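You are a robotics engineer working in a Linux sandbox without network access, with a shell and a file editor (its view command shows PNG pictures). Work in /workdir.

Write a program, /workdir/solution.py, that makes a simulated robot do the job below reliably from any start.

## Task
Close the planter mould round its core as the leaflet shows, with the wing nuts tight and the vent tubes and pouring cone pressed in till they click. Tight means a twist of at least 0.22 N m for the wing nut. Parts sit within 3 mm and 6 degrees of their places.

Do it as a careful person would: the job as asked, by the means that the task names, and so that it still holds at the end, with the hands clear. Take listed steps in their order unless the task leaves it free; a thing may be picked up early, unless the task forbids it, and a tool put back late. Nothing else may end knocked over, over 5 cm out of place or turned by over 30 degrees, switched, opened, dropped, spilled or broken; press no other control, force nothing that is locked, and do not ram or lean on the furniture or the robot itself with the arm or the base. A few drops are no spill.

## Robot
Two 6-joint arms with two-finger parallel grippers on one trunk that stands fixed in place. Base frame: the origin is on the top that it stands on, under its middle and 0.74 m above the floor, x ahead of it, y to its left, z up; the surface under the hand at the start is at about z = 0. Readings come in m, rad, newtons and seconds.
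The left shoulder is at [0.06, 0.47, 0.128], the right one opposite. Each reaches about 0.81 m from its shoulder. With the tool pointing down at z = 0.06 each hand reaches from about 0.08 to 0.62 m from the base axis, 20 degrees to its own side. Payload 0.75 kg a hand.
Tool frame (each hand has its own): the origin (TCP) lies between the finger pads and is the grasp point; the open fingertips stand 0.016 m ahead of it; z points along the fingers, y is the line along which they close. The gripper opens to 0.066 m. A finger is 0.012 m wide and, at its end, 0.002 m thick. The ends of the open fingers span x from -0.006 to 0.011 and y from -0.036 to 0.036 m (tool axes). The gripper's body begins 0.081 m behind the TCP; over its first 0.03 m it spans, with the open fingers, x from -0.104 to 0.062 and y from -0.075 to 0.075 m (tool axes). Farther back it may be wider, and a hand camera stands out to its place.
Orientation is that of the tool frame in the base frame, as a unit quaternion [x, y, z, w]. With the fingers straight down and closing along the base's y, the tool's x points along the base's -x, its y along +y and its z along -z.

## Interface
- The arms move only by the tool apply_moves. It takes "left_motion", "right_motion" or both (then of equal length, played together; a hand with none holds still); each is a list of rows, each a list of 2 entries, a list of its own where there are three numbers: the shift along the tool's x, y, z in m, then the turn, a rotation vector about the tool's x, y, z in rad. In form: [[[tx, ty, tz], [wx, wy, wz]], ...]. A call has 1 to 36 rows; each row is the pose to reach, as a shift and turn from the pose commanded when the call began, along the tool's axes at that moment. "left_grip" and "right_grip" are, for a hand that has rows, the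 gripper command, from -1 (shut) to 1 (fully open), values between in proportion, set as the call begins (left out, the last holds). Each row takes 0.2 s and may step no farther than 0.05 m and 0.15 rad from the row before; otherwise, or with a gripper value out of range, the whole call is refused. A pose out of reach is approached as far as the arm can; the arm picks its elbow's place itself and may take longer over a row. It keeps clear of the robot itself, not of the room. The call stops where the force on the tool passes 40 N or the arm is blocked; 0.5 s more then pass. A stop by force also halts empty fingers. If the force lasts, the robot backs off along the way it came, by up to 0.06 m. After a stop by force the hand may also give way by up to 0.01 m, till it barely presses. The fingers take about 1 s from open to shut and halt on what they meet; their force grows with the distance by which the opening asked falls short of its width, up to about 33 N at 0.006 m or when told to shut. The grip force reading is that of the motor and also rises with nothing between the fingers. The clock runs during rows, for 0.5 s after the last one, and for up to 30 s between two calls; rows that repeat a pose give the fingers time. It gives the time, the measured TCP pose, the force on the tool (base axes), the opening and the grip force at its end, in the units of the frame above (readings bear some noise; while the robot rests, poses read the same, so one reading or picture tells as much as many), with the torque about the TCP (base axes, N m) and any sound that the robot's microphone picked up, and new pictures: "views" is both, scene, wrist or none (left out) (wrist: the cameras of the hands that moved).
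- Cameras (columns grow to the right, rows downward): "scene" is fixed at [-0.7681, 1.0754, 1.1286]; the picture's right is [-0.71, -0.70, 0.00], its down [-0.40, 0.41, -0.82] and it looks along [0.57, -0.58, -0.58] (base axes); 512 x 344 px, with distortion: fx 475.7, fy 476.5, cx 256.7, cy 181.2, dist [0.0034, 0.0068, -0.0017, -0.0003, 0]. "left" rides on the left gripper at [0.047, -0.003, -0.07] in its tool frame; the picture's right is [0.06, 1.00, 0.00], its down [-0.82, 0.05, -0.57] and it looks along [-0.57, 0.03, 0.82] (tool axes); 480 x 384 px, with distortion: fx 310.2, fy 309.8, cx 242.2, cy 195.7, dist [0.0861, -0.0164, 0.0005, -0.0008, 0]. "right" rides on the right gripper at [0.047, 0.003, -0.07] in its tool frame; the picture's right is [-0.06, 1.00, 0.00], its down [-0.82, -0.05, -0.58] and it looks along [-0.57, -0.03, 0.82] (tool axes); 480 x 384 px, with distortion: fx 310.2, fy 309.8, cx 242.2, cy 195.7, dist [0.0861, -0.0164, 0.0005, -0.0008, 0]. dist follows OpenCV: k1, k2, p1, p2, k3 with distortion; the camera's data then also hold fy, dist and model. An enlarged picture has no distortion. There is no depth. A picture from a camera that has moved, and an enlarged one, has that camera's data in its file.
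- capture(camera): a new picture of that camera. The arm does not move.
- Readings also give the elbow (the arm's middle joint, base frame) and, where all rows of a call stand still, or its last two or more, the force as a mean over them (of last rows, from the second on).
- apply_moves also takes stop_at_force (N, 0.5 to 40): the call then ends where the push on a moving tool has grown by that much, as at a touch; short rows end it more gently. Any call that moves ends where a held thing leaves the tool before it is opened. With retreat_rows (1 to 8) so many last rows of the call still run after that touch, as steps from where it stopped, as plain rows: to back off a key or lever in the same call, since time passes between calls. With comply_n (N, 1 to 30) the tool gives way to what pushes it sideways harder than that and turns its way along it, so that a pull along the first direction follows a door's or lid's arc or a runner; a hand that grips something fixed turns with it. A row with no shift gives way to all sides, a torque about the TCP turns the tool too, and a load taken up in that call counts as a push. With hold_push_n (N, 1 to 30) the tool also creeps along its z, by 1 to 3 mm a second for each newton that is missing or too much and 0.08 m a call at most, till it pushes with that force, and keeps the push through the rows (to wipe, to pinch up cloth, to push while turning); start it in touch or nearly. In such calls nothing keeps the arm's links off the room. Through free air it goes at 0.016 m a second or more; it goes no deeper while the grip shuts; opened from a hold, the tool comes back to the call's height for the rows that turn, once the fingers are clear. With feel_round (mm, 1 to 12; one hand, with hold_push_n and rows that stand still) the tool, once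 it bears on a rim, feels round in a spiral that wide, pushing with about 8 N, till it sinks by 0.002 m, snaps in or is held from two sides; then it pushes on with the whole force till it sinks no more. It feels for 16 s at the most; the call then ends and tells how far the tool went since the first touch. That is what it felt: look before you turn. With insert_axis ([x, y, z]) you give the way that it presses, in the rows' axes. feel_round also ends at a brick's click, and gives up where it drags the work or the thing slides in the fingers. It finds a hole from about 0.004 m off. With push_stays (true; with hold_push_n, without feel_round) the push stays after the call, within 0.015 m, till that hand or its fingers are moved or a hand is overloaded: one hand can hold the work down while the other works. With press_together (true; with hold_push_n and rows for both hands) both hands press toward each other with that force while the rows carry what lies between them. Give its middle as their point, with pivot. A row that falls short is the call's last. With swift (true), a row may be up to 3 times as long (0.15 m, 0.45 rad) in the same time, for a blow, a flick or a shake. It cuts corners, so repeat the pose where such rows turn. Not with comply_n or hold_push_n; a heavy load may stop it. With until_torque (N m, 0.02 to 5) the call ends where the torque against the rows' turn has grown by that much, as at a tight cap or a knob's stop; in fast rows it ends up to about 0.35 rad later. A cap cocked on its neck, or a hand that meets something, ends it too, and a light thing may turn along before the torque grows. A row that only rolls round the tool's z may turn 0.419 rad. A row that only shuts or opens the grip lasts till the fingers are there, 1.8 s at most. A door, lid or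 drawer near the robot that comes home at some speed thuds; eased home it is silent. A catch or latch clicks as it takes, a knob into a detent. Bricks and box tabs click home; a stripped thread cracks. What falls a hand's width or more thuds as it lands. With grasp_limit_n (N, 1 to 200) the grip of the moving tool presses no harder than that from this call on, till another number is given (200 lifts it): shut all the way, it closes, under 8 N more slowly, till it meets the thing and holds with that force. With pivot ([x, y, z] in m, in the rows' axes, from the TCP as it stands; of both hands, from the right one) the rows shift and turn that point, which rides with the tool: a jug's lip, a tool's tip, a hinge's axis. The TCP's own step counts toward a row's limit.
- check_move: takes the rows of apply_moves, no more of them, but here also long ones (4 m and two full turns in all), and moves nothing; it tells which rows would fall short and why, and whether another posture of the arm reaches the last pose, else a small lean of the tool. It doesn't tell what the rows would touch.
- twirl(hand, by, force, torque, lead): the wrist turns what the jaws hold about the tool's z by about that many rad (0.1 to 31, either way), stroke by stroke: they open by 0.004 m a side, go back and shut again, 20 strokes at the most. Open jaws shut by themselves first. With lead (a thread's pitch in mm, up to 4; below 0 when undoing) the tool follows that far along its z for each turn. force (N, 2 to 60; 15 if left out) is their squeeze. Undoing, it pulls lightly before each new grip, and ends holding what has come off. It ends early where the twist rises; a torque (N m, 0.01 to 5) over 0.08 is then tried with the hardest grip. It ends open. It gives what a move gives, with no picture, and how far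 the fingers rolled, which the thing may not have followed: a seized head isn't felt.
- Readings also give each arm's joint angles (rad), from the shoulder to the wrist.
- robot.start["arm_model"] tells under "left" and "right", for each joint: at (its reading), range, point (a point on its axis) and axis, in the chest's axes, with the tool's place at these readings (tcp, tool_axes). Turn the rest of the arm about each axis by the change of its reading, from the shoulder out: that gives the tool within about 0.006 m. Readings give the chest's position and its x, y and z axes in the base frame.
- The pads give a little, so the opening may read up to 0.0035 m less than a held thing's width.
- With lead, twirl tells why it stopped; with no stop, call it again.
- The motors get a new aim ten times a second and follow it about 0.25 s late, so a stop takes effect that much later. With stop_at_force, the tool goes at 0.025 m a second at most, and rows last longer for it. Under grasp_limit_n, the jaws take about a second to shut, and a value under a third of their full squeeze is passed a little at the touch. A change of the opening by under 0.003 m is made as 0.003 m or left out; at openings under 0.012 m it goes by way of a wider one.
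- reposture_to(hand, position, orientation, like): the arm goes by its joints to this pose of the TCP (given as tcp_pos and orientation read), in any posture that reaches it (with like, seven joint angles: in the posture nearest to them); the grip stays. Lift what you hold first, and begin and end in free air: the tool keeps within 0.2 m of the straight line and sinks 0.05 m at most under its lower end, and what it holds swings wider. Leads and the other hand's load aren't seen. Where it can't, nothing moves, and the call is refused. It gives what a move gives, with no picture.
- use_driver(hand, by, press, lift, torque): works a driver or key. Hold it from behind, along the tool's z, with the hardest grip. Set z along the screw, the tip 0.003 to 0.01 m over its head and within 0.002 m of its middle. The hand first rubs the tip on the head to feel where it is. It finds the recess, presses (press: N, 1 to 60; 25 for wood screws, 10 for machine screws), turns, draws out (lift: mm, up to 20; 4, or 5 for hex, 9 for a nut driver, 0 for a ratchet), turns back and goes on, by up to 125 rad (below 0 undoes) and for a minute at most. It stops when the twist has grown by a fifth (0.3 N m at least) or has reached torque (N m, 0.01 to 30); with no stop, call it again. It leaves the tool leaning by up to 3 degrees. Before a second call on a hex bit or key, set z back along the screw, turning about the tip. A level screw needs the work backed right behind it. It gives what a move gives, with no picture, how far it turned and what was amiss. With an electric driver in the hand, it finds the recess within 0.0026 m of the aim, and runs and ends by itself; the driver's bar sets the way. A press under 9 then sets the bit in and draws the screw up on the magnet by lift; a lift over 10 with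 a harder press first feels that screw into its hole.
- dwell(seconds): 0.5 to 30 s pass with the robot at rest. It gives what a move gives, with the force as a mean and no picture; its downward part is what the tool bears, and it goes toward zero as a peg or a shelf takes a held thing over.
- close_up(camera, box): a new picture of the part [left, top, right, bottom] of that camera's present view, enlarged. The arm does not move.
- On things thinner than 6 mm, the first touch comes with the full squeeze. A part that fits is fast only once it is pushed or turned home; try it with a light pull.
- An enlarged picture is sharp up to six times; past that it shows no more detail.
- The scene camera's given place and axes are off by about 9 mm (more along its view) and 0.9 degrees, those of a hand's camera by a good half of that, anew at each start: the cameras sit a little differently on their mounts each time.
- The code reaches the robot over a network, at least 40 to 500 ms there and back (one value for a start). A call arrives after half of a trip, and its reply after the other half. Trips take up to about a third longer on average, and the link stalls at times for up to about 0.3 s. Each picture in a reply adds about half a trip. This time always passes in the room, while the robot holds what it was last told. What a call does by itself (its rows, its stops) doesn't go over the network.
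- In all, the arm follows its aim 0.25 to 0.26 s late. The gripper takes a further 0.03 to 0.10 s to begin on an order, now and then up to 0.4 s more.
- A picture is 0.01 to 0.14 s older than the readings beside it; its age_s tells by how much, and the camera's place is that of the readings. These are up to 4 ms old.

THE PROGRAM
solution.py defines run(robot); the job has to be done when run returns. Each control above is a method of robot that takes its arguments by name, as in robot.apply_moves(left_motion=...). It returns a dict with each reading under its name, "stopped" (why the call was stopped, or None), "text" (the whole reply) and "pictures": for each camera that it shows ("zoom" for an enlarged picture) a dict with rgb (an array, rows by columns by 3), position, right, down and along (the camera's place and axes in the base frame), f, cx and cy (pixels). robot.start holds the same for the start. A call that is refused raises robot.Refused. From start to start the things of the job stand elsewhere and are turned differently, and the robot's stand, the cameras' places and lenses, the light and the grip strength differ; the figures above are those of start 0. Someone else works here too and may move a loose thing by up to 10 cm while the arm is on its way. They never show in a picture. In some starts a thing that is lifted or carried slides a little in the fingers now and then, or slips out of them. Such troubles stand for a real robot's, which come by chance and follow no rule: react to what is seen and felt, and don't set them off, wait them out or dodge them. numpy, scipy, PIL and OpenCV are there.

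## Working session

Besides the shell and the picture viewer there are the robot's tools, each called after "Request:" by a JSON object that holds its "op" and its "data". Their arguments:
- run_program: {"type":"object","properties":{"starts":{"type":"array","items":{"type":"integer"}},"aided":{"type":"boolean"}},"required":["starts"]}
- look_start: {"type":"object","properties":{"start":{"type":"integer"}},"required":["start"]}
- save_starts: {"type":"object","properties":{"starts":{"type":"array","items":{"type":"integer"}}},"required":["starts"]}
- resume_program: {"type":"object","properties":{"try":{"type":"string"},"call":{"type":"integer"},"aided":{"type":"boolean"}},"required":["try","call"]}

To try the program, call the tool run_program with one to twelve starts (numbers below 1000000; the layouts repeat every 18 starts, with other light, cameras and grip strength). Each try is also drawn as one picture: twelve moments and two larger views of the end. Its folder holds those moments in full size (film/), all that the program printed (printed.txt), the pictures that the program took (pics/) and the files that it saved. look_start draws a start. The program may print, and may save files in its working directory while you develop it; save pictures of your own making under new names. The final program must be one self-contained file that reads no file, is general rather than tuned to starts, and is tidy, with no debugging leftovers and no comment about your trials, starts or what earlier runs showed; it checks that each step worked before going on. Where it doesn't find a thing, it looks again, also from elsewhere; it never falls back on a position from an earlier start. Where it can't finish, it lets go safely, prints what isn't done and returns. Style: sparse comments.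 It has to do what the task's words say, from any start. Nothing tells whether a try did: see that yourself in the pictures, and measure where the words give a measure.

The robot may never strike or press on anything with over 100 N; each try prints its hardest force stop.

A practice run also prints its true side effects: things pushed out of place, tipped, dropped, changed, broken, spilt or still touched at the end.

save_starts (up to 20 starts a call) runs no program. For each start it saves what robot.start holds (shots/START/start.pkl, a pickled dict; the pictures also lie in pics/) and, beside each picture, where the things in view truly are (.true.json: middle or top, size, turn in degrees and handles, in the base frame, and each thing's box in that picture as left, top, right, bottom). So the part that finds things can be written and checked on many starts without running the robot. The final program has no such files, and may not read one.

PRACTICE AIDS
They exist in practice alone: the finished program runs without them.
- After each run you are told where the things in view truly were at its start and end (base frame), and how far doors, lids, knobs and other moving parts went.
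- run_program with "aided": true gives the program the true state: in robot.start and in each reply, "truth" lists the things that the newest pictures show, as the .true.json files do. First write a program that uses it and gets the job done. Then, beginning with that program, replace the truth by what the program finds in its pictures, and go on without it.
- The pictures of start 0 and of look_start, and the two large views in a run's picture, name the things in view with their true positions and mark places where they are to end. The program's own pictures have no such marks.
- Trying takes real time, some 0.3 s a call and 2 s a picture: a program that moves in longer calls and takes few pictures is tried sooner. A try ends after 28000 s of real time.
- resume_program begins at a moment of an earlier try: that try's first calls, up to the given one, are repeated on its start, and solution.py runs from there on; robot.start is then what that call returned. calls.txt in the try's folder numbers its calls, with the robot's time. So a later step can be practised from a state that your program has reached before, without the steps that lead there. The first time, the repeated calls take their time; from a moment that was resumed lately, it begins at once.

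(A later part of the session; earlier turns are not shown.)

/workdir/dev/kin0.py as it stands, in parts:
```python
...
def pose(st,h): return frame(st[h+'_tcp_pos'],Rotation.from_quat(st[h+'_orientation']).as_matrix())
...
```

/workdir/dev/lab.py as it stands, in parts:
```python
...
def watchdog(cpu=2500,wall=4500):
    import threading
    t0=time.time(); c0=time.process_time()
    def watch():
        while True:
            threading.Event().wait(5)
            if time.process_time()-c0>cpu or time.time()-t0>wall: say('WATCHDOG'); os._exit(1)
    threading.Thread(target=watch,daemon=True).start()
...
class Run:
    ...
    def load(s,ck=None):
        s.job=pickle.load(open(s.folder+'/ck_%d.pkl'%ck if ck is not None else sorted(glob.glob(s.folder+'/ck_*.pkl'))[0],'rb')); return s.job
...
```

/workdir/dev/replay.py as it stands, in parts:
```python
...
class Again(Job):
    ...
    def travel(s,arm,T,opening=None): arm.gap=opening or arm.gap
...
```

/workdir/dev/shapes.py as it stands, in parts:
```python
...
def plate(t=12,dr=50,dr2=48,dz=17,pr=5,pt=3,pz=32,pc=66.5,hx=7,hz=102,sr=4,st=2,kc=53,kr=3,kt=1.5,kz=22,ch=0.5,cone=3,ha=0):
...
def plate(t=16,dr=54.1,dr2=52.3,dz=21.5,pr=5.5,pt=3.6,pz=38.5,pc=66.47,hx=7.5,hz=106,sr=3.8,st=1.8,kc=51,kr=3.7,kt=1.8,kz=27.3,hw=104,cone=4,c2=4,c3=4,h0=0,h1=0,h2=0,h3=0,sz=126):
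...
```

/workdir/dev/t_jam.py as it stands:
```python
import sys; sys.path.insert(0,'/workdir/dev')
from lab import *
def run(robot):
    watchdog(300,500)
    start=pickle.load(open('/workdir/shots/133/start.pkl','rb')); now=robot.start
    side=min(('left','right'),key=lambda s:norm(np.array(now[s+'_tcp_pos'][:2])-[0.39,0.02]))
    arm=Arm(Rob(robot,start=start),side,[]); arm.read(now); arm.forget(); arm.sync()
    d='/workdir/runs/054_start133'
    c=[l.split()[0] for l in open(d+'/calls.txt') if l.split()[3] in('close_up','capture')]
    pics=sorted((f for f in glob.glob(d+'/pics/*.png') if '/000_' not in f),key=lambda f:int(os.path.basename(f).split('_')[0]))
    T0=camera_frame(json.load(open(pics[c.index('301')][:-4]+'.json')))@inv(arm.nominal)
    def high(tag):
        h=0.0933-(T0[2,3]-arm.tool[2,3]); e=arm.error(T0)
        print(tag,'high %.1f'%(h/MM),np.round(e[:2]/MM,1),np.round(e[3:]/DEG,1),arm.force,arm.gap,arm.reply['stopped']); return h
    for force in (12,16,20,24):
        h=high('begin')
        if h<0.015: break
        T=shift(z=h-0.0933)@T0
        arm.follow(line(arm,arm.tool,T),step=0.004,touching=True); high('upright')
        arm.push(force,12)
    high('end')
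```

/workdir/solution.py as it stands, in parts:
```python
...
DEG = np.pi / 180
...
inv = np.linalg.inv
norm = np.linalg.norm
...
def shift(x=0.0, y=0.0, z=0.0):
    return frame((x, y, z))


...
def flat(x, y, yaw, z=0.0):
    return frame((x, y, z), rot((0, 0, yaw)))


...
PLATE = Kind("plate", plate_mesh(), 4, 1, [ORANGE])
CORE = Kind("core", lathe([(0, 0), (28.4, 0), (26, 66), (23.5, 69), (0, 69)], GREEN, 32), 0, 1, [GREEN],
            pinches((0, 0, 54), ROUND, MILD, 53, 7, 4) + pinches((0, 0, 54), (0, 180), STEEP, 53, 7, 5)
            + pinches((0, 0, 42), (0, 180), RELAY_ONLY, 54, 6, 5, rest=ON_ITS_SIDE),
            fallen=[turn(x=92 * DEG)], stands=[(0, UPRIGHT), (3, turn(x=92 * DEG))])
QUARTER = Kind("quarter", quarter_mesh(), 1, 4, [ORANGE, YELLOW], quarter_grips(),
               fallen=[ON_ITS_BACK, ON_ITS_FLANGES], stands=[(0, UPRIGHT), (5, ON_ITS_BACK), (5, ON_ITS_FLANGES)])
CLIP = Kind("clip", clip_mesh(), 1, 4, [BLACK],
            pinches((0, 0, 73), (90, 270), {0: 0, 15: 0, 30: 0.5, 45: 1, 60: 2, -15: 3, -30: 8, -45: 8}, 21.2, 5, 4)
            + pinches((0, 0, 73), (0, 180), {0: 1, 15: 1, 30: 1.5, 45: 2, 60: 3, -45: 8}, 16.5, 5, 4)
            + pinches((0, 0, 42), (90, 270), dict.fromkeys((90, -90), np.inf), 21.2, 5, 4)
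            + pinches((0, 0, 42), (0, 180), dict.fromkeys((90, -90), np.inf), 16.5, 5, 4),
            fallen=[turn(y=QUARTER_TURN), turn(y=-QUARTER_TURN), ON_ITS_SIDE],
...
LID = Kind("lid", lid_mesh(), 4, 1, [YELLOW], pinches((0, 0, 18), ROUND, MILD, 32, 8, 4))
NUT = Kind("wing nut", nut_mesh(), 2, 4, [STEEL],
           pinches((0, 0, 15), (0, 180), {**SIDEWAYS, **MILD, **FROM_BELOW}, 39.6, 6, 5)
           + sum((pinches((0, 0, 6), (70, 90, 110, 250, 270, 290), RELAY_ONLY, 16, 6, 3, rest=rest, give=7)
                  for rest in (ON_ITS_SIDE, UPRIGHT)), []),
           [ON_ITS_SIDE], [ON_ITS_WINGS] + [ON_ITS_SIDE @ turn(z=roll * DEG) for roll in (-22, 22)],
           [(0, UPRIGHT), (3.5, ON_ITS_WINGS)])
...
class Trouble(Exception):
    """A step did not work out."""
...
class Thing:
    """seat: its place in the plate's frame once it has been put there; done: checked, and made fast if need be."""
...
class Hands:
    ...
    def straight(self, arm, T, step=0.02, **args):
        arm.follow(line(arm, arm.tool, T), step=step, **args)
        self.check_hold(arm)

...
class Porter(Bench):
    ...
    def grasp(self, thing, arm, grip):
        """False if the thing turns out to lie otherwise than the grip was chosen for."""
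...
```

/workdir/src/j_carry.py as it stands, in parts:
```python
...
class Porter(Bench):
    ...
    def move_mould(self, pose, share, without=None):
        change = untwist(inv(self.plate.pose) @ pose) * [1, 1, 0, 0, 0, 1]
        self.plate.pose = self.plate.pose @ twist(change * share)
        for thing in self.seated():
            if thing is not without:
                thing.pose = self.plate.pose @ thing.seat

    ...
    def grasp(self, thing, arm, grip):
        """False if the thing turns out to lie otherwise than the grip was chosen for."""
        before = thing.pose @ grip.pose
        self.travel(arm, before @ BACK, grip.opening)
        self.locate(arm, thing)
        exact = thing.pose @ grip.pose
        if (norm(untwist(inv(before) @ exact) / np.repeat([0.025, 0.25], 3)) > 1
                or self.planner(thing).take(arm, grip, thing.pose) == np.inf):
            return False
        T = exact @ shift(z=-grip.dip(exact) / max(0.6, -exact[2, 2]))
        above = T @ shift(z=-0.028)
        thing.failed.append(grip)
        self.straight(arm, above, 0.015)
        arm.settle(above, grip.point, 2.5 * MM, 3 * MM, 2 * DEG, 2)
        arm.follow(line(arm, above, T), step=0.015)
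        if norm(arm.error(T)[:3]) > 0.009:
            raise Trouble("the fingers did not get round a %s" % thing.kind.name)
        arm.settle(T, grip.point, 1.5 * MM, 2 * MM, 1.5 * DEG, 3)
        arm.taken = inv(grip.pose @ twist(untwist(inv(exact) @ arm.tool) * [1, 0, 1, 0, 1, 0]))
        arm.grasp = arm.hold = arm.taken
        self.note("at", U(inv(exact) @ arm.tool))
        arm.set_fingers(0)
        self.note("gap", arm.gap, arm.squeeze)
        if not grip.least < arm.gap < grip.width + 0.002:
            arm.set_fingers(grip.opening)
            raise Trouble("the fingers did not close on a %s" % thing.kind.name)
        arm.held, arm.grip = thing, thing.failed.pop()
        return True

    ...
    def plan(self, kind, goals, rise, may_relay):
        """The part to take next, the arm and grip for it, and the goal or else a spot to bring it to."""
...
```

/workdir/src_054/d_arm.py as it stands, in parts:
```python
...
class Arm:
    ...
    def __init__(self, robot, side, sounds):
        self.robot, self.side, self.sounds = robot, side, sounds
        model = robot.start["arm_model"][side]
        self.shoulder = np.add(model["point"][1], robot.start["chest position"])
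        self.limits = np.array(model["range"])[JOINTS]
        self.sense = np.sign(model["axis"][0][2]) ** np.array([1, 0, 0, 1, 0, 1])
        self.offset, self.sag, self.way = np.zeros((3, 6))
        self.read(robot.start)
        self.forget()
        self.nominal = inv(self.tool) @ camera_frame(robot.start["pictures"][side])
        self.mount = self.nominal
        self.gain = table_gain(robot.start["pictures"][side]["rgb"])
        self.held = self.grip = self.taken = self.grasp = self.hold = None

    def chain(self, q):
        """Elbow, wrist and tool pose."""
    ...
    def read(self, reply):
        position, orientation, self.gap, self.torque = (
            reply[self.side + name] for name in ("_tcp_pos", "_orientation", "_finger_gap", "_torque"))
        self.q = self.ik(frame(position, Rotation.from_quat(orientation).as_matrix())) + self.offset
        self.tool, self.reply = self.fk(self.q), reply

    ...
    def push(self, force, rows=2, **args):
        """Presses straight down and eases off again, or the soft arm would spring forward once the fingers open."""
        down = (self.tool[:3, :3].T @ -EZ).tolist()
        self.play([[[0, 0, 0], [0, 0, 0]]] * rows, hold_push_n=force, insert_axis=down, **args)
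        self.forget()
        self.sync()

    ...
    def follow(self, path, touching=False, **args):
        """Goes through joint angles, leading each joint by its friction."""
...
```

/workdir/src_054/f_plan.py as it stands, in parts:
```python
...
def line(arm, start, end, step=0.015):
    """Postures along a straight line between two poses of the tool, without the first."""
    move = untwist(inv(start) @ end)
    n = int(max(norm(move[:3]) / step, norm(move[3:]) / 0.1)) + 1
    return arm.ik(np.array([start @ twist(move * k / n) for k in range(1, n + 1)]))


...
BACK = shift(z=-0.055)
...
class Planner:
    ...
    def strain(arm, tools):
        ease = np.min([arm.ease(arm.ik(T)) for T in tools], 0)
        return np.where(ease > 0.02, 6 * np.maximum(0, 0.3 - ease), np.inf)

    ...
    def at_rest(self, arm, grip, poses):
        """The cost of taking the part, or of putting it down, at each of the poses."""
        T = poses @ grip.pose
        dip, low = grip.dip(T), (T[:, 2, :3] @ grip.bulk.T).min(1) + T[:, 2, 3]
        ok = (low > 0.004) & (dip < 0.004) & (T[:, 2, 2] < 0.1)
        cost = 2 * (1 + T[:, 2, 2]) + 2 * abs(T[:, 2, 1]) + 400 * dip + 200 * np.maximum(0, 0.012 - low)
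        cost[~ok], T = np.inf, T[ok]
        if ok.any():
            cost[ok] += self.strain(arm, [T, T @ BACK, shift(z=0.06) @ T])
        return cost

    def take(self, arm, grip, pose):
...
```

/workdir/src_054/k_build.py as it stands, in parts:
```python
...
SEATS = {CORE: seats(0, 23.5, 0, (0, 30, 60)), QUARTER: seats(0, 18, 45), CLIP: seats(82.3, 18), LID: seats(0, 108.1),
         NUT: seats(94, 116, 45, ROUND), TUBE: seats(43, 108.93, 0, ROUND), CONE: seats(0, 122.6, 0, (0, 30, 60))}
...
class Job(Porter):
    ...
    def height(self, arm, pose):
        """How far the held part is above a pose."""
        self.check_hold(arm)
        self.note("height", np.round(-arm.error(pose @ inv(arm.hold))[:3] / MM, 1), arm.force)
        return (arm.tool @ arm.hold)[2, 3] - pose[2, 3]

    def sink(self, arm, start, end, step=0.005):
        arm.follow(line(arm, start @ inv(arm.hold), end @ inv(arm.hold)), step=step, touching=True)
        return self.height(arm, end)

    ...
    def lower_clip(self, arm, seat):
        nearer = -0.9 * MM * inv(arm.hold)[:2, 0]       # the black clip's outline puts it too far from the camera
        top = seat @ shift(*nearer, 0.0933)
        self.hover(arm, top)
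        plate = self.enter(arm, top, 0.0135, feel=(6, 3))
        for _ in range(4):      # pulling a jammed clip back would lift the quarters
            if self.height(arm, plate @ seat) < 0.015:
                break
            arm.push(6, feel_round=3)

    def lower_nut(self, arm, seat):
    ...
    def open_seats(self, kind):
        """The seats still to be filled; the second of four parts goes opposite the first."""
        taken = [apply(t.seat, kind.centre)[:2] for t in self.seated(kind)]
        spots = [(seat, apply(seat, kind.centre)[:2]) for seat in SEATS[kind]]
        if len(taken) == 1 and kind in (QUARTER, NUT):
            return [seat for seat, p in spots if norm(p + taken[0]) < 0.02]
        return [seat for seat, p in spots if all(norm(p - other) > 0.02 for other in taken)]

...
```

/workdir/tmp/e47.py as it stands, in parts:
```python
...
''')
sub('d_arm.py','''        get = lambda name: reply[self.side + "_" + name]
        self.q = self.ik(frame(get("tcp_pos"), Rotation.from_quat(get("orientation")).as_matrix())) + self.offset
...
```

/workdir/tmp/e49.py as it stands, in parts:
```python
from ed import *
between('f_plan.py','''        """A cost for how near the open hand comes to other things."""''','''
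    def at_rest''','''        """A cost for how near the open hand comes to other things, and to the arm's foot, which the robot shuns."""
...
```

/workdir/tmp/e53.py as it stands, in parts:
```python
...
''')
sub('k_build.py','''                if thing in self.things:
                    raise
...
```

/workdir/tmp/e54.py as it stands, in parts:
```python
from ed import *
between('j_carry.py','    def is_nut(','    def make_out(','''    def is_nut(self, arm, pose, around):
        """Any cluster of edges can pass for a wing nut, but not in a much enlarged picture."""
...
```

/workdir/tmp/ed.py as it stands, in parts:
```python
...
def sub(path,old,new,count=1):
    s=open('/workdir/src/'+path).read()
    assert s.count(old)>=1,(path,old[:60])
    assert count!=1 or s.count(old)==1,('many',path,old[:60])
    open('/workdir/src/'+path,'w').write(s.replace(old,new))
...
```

```bash
cd /workdir/tmp; cat > e59.py <<'E'
from ed import *
sub('k_build.py','''        for _ in range(4):      # pulling a jammed clip back would lift the quarters
            if self.height(arm, plate @ seat) < 0.015:
                break
            arm.push(6, feel_round=3)
''','''        for attempt in range(16):       # pulling a jammed clip back would lift the quarters
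            high = self.height(arm, plate @ seat)
            if high < 0.015:
                break
            if attempt:                 # each push tips the soft wrist, and the clip with it
                upright = plate @ seat @ shift(z=high)
                self.straight(arm, upright @ inv(arm.hold), 0.004, touching=True)
                self.sink(arm, upright, upright @ shift(z=-0.008), 0.004)
            arm.push(6, feel_round=3)
''')
sub('d_arm.py','''        self.held = self.grip = self.taken = self.grasp = self.hold = None
''','''        self.held = self.grip = self.taken = self.grasp = self.hold = None
        self.balked = []    # places that the hand did not get to
''')
sub('j_carry.py','''        self.travel(arm, before @ BACK, grip.opening)
''','''        try:
            self.travel(arm, before @ BACK, grip.opening)
        except Trouble:
            arm.balked.append(before[:3, 3])
            raise
''')
sub('f_plan.py','''            cost[ok] += self.strain(arm, [T, T @ BACK, shift(z=0.06) @ T])
''','''            cost[ok] += self.strain(arm, [T, T @ BACK, shift(z=0.06) @ T])
            cost[ok] += sum(5 * (norm(T[:, :3, 3] - place, axis=1) < 0.1) for place in arm.balked)
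''')
E
python e59.py; cd ..; python dev/build.py; awk 'length>120' solution.py; python dev/flakes.py solution.py | grep -v "unused local"; python -c "import solution"; cp solution.py tmp/sol_059.py; diff tmp/sol_054.py tmp/sol_059.py
cat > tmp/bk.py <<'E'
import sys; sys.path.insert(0,'/workdir/dev')
from replay import *
import __main__
__main__.Again=Again; __main__.Fake=Fake
job=pickle.load(open('/workdir/tmp/job_050_start112.pkl' if os.path.exists('/workdir/tmp/job_050_start112.pkl') else '/workdir/tmp/job_050_start120.pkl','rb'))
Again.note=lambda s,*a:None
for a in job.arms: a.balked=[]
job.move_mould(flat(0.211,0.001,-65*DEG),1); job.plate.pose=flat(0.211,0.001,-65*DEG)
for kind in (CORE,QUARTER,CLIP,LID):
    for t in [t for t in job.things if t.kind is kind]:
        t.seat=job.open_seats(kind)[0]; t.pose=job.plate.pose@t.seat
nut=[t for t in job.things if t.kind is NUT][0]
job.things=[t for t in job.things if t.seat is not None or t in (nut,job.plate)]
goals=np.array([T for T in job.plate.pose@np.array(SEATS[NUT]) if T[1,3]>0.07])
for yaw in (0,90,180,270):
    nut.pose=flat(0.12,-0.21,yaw*DEG)@NUT.stands[1][1]
    for a in job.arms: a.balked=[]
    for k in range(3):
        thing,arm,grip,goal,spot=job.plan(NUT,goals,0.03,True)
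        print(yaw,k,arm.side,'direct' if spot is None else np.round(spot[:3,3],3),flush=True)
        if arm.side=='right': break
        arm.balked.append((thing.pose@grip.pose)[:3,3])
E
(timeout 100 python tmp/bk.py > tmp/bk.txt 2>&1 &) 
python - <<'E'
s=open('dev/t_jam.py').read()
s=s.replace("for force in (12,16,20,24)","for force in [6]*12").replace("watchdog(300,500)","watchdog(300,600); t0=time.time()")
s=s.replace("if h<0.015: break","if h<0.015 or time.time()-t0>480: break")
s=s.replace("        arm.push(force,12)","        arm.follow(line(arm,T,shift(z=-0.008)@T),step=0.004,touching=True)\n        arm.push(force,feel_round=3)")
open('dev/t_jam.py','w').write(s)
E
cp dev/t_jam.py solution.py; tail -9 solution.py
```

```text
/workdir/solution.py 2371 lines; longest 120
unused globals ['k', 'run']
unused methods []
unused attrs []
659a660
>         self.balked = []    # places that the hand did not get to
1101a1103
>             cost[ok] += sum(5 * (norm(T[:, :3, 3] - place, axis=1) < 0.1) for place in arm.balked)
1774c1776,1780
<         self.travel(arm, before @ BACK, grip.opening)
---
>         try:
>             self.travel(arm, before @ BACK, grip.opening)
>         except Trouble:
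>             arm.balked.append(before[:3, 3])
>             raise
2082,2083c2088,2090
<         for _ in range(4):      # pulling a jammed clip back would lift the quarters
<             if self.height(arm, plate @ seat) < 0.015:
---
>         for attempt in range(16):       # pulling a jammed clip back would lift the quarters
>             high = self.height(arm, plate @ seat)
>             if high < 0.015:
2084a2092,2095
>             if attempt:                 # each push tips the soft wrist, and the clip with it
>                 upright = plate @ seat @ shift(z=high)
>                 self.straight(arm, upright @ inv(arm.hold), 0.004, touching=True)
>                 self.sink(arm, upright, upright @ shift(z=-0.008), 0.004)
        print(tag,'high %.1f'%(h/MM),np.round(e[:2]/MM,1),np.round(e[3:]/DEG,1),arm.force,arm.gap,arm.reply['stopped']); return h
    for force in [6]*12:
        h=high('begin')
        if h<0.015 or time.time()-t0>480: break
        T=shift(z=h-0.0933)@T0
        arm.follow(line(arm,arm.tool,T),step=0.004,touching=True); high('upright')
        arm.follow(line(arm,T,shift(z=-0.008)@T),step=0.004,touching=True)
        arm.push(force,feel_round=3)
    high('end')
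```

Request:
{"op": "resume_program", "data": {"try": "054_start133", "call": 312}}

```text
start 133: the program ran to its end; ended at 775 s after 41 calls; force stops 0; side effects: pm clip2 is still touched; picture: runs/059_start133/film.png
truly, at the start (base frame, m): mould plate middle [0.306, 0.022, 0.063], turned -93.0 degrees; mould core middle [0.475, 0.021, 0.035], turned 66.0 degrees; mould quarter middle [0.265, 0.212, 0.045], turned 163.0 degrees; mould quarter middle [0.148, 0.206, 0.045], turned -46.0 degrees; flange clip middle [0.313, 0.436, 0.047], turned 91.0 degrees; mould quarter middle [0.384, 0.224, 0.045], turned 168.0 degrees; flange clip middle [0.365, 0.437, 0.047], turned 91.0 degrees; mould quarter middle [0.541, 0.327, 0.045], turned -71.0 degrees; flange clip middle [0.417, 0.438, 0.047], turned 91.0 degrees; mould lid middle [0.279, -0.194, 0.015], turned -80.0 degrees; wing nut middle [0.14, -0.08, 0.009], turned 119.0 degrees; vent tube middle [0.456, -0.131, 0.007], turned -80.0 degrees; wing nut middle [0.306, -0.392, 0.009], turned 147.0 degrees; vent tube middle [0.364, -0.33, 0.007], turned -149.0 degrees; wing nut middle [0.072, -0.193, 0.009], turned -135.0 degrees; vent tube middle [0.366, -0.377, 0.007], turned 48.0 degrees
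truly, at the end (base frame, m): mould plate middle [0.306, 0.022, 0.063], turned -93.0 degrees; mould core middle [0.306, 0.022, 0.058], turned 27.0 degrees; mould quarter middle [0.346, -0.023, 0.063], turned -48.0 degrees; flange clip middle [0.261, 0.436, 0.047], turned 91.0 degrees; mould quarter middle [0.26, -0.019, 0.063], turned -138.0 degrees; flange clip middle [0.31, 0.104, 0.06], turned 87.0 degrees; mould quarter middle [0.265, 0.067, 0.063], turned 132.0 degrees; flange clip middle [0.389, 0.017, 0.098], turned 0.0 degrees; mould quarter middle [0.351, 0.062, 0.064], turned 42.0 degrees; flange clip middle [0.223, 0.027, 0.06], turned 176.0 degrees; mould lid middle [0.279, -0.194, 0.015], turned -80.0 degrees; wing nut middle [0.14, -0.08, 0.009], turned 119.0 degrees; vent tube middle [0.456, -0.131, 0.007], turned -80.0 degrees; wing nut middle [0.306, -0.392, 0.009], turned 147.0 degrees; vent tube middle [0.364, -0.33, 0.007], turned -149.0 degrees; wing nut middle [0.072, -0.193, 0.009], turned -135.0 degrees
begin high 74.5 [ 0.6 -0.5] [3.6 3.9 0.1] [-0.5  1.7 -2.1] 0.0209 None
upright high 75.3 [-1.4  0.9] [0.5 0.4 0.1] [-6.4 12.4 -3.6] 0.0205 None
begin high 70.7 [-1.3  1.1] [ 0.6  0.9 -2.2] [-0.8  3.6 -2.8] 0.0205 None
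upright high 70.8 [-1.4  0.7] [ 0.5  0.2 -0.1] [  8.7 -17.6   1.1] 0.0205 None
begin high 66.1 [-1.7  0. ] [ 2.3  1.9 -0.9] [-2.7  5.7 -2.3] 0.0205 None
upright high 66.4 [-1.3  0.9] [ 0.3  0.2 -0.1] [-5.4 13.6 -4.5] 0.0205 None
begin high 61.6 [-1.   1.4] [ 1.1  1.3 -1.3] [-2.5  4.9 -2.7] 0.0205 None
upright high 62.5 [-0.5  0.4] [0.4 0.2 0.1] [-4.1  7.9 -7. ] 0.0205 None
begin high 56.8 [0.2 3. ] [-0.   1.4 -0.4] [-3.   3.4 -2. ] 0.0205 None
upright high 56.6 [-0.3  1.5] [0.2 0.2 0. ] [ 3.4 -8.8 -3.8] 0.0205 None
begin high 52.1 [-0.6  1.5] [ 2.   2.  -0.3] [-1.3  1.8 -1.9] 0.0209 None
upright high 52.5 [-0.4  1.1] [0.5 0.3 0.1] [-7.1 11.3 -3.5] 0.0205 None
begin high 47.6 [-1.2  2.2] [ 0.7  1.3 -0.4] [-0.6  2.2 -1.3] 0.0205 None
upright high 48.1 [-0.2  0.6] [ 0.2  0.3 -0.2] [-3.3  6.3 -4.8] 0.0205 None
begin high 42.9 [-0.3  3.6] [ 0.3  2.9 -1.5] [ 1.9 -7.2  1. ] 0.0205 None
upright high 43.0 [-0.6  0.4] [ 0.2  0.  -0.1] [-0.5 -0.2 -7.4] 0.0205 None
begin high 38.8 [0.8 1.5] [ 1.7  3.3 -3. ] [ 0.2  0.3 -2.1] 0.0205 None
upright high 38.7 [-0.7  1. ] [ 0.2  0.3 -0.1] [-6.5 12.9 -3.3] 0.0205 None
begin high 34.0 [-1.3  3. ] [ 0.1  1.4 -3.3] [ 0.6  0.4 -0.9] 0.0205 None
upright high 34.3 [-1.   0.8] [ 0.4  0.3 -0. ] [  7.4 -17.2  -0.7] 0.0205 None
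begin high 29.6 [-0.2  3.1] [-0.3  1.8 -2.3] [-1.9  5.  -1.7] 0.0205 None
end high 29.6 [-0.2  3.1] [-0.3  1.8 -2.3] [-1.9  5.  -1.7] 0.0205 None
```

```bash
cd /workdir; cp tmp/sol_054.py solution.py; cat tmp/bk.txt
```

```text
0 0 right [ 0.435 -0.08   0.013]
90 0 right [0.274 0.008 0.116]
180 0 left direct
180 1 right [ 0.435 -0.08   0.013]
270 0 right [ 0.254 -0.045  0.116]
```

```bash
cd /workdir; cp src_054/k_build.py src/k_build.py; python dev/build.py; awk 'length>120' solution.py; python dev/flakes.py solution.py | grep -v "unused local"; diff tmp/sol_054.py solution.py; cp solution.py tmp/sol_060.py; cat > tmp/final_check.py <<'E'
import sys,pickle; sys.path.insert(0,'/workdir')
from solution import *
start=pickle.load(open('/workdir/shots/133/start.pkl','rb'))
class F:
    class Refused(Exception): pass
    start=start
job=Job(F()); job.plate=Thing(PLATE,flat(0.211,0.001,-65*DEG)); job.things=[job.plate]
for kind in (CORE,QUARTER,CLIP,LID):
    for _ in range(kind.count):
        t=Thing(kind,None); seat=job.open_seats(kind)[0]; t.seat,t.pose=seat,job.plate.pose@seat; job.things.append(t)
nut=Thing(NUT,flat(0.12,-0.21,np.pi)@NUT.stands[1][1]); job.things.append(nut)
goals=np.array([T for T in job.plate.pose@np.array(SEATS[NUT]) if T[1,3]>0.07])
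def stop(*a): raise Trouble('stopped')
job.travel=stop
for k in range(3):
    thing,arm,grip,goal,spot=job.plan(NUT,goals,0.03,True)
    print(k,arm.side,'direct' if spot is None else np.round(spot[:3,3],3))
    try: job.grasp(thing,arm,grip)
    except Trouble as t: print('  ',t,len(arm.balked))
    if arm.side=='right': break
E
timeout 60 python tmp/final_check.py; python - <<'E'
import cv2,numpy as np,glob
ims=[]
for s in (124,125,126,127,128,129,131,132,134,135):
    import os
    fs=sorted((f for f in glob.glob('runs/054_start%d/pics/*.png'%s) if '/000_' not in f),key=lambda f:int(os.path.basename(f).split('_')[0]))
    a=cv2.resize(cv2.imread(fs[-1]),(320,256)); f=cv2.imread(sorted(glob.glob('runs/054_start%d/film/*.png'%s))[-1]); f=cv2.resize(f,(int(320),int(320*f.shape[0]/f.shape[1])))
    cv2.putText(a,str(s),(4,22),0,0.8,(0,255,255),2); ims.append(np.vstack([a,cv2.resize(f,(320,215))]))
cv2.imwrite('tmp/ends.png',np.vstack([np.hstack(ims[:5]),np.hstack(ims[5:])]))
E
```

```text
/workdir/solution.py 2366 lines; longest 120
unused globals ['k', 'run']
unused methods []
unused attrs []
659a660
>         self.balked = []    # places that the hand did not get to
1101a1103
>             cost[ok] += sum(5 * (norm(T[:, :3, 3] - place, axis=1) < 0.1) for place in arm.balked)
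1774c1776,1780
<         self.travel(arm, before @ BACK, grip.opening)
---
>         try:
>             self.travel(arm, before @ BACK, grip.opening)
>         except Trouble:
>             arm.balked.append(before[:3, 3])
>             raise
0 left direct
   stopped 1
1 right [ 0.435 -0.08   0.013]
   stopped 1
```

View /workdir/tmp/ends.png

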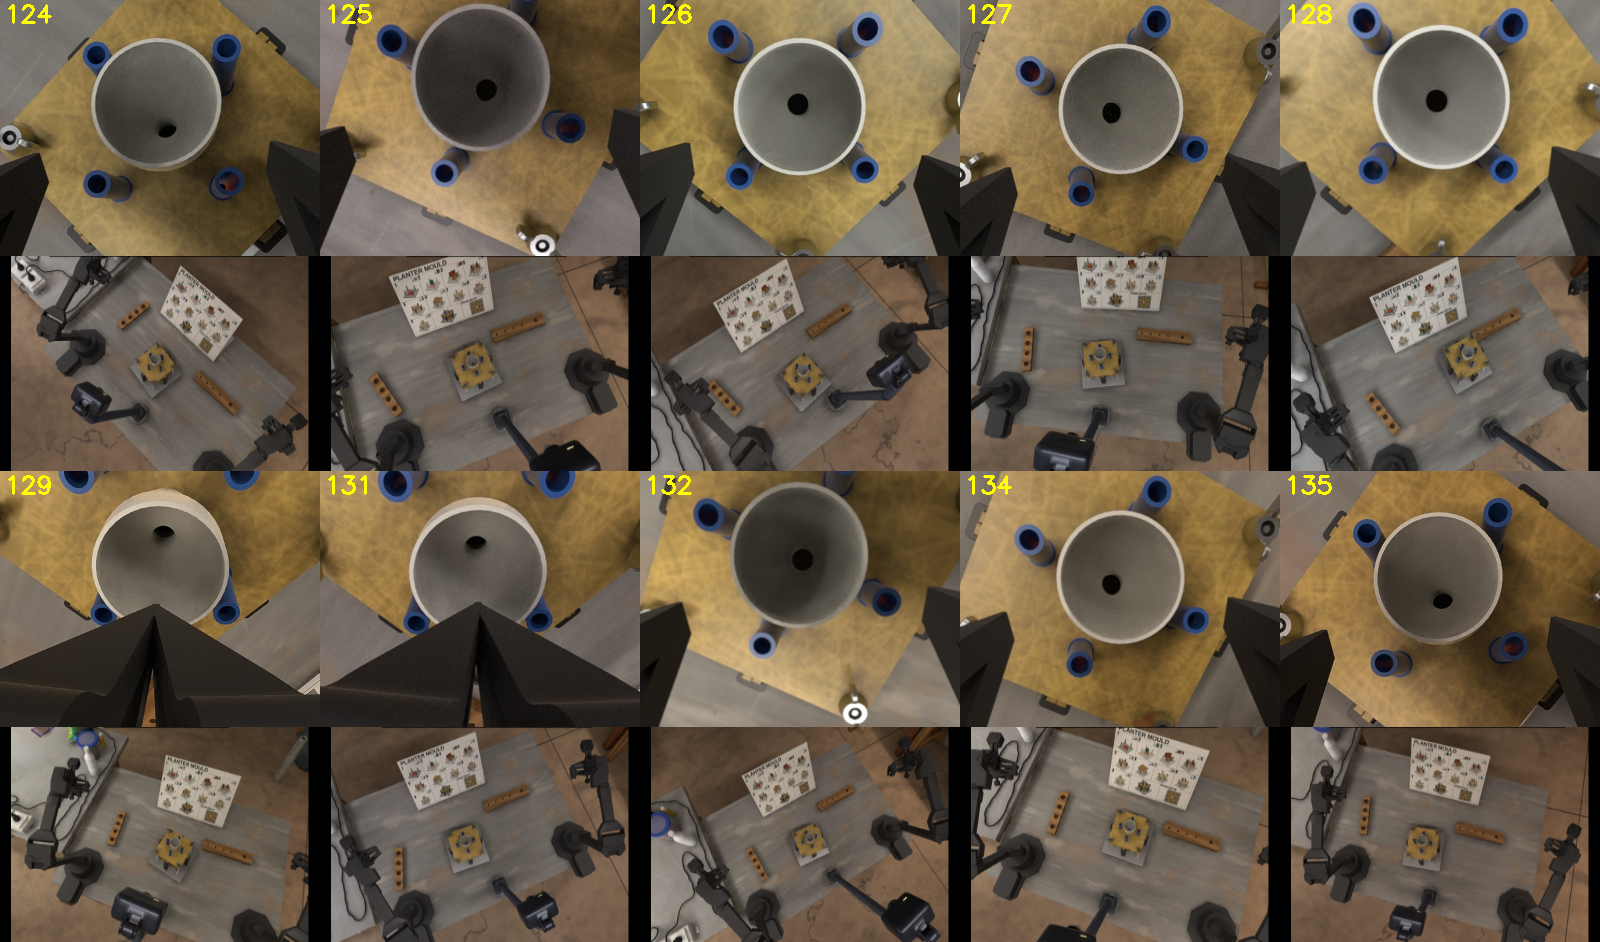

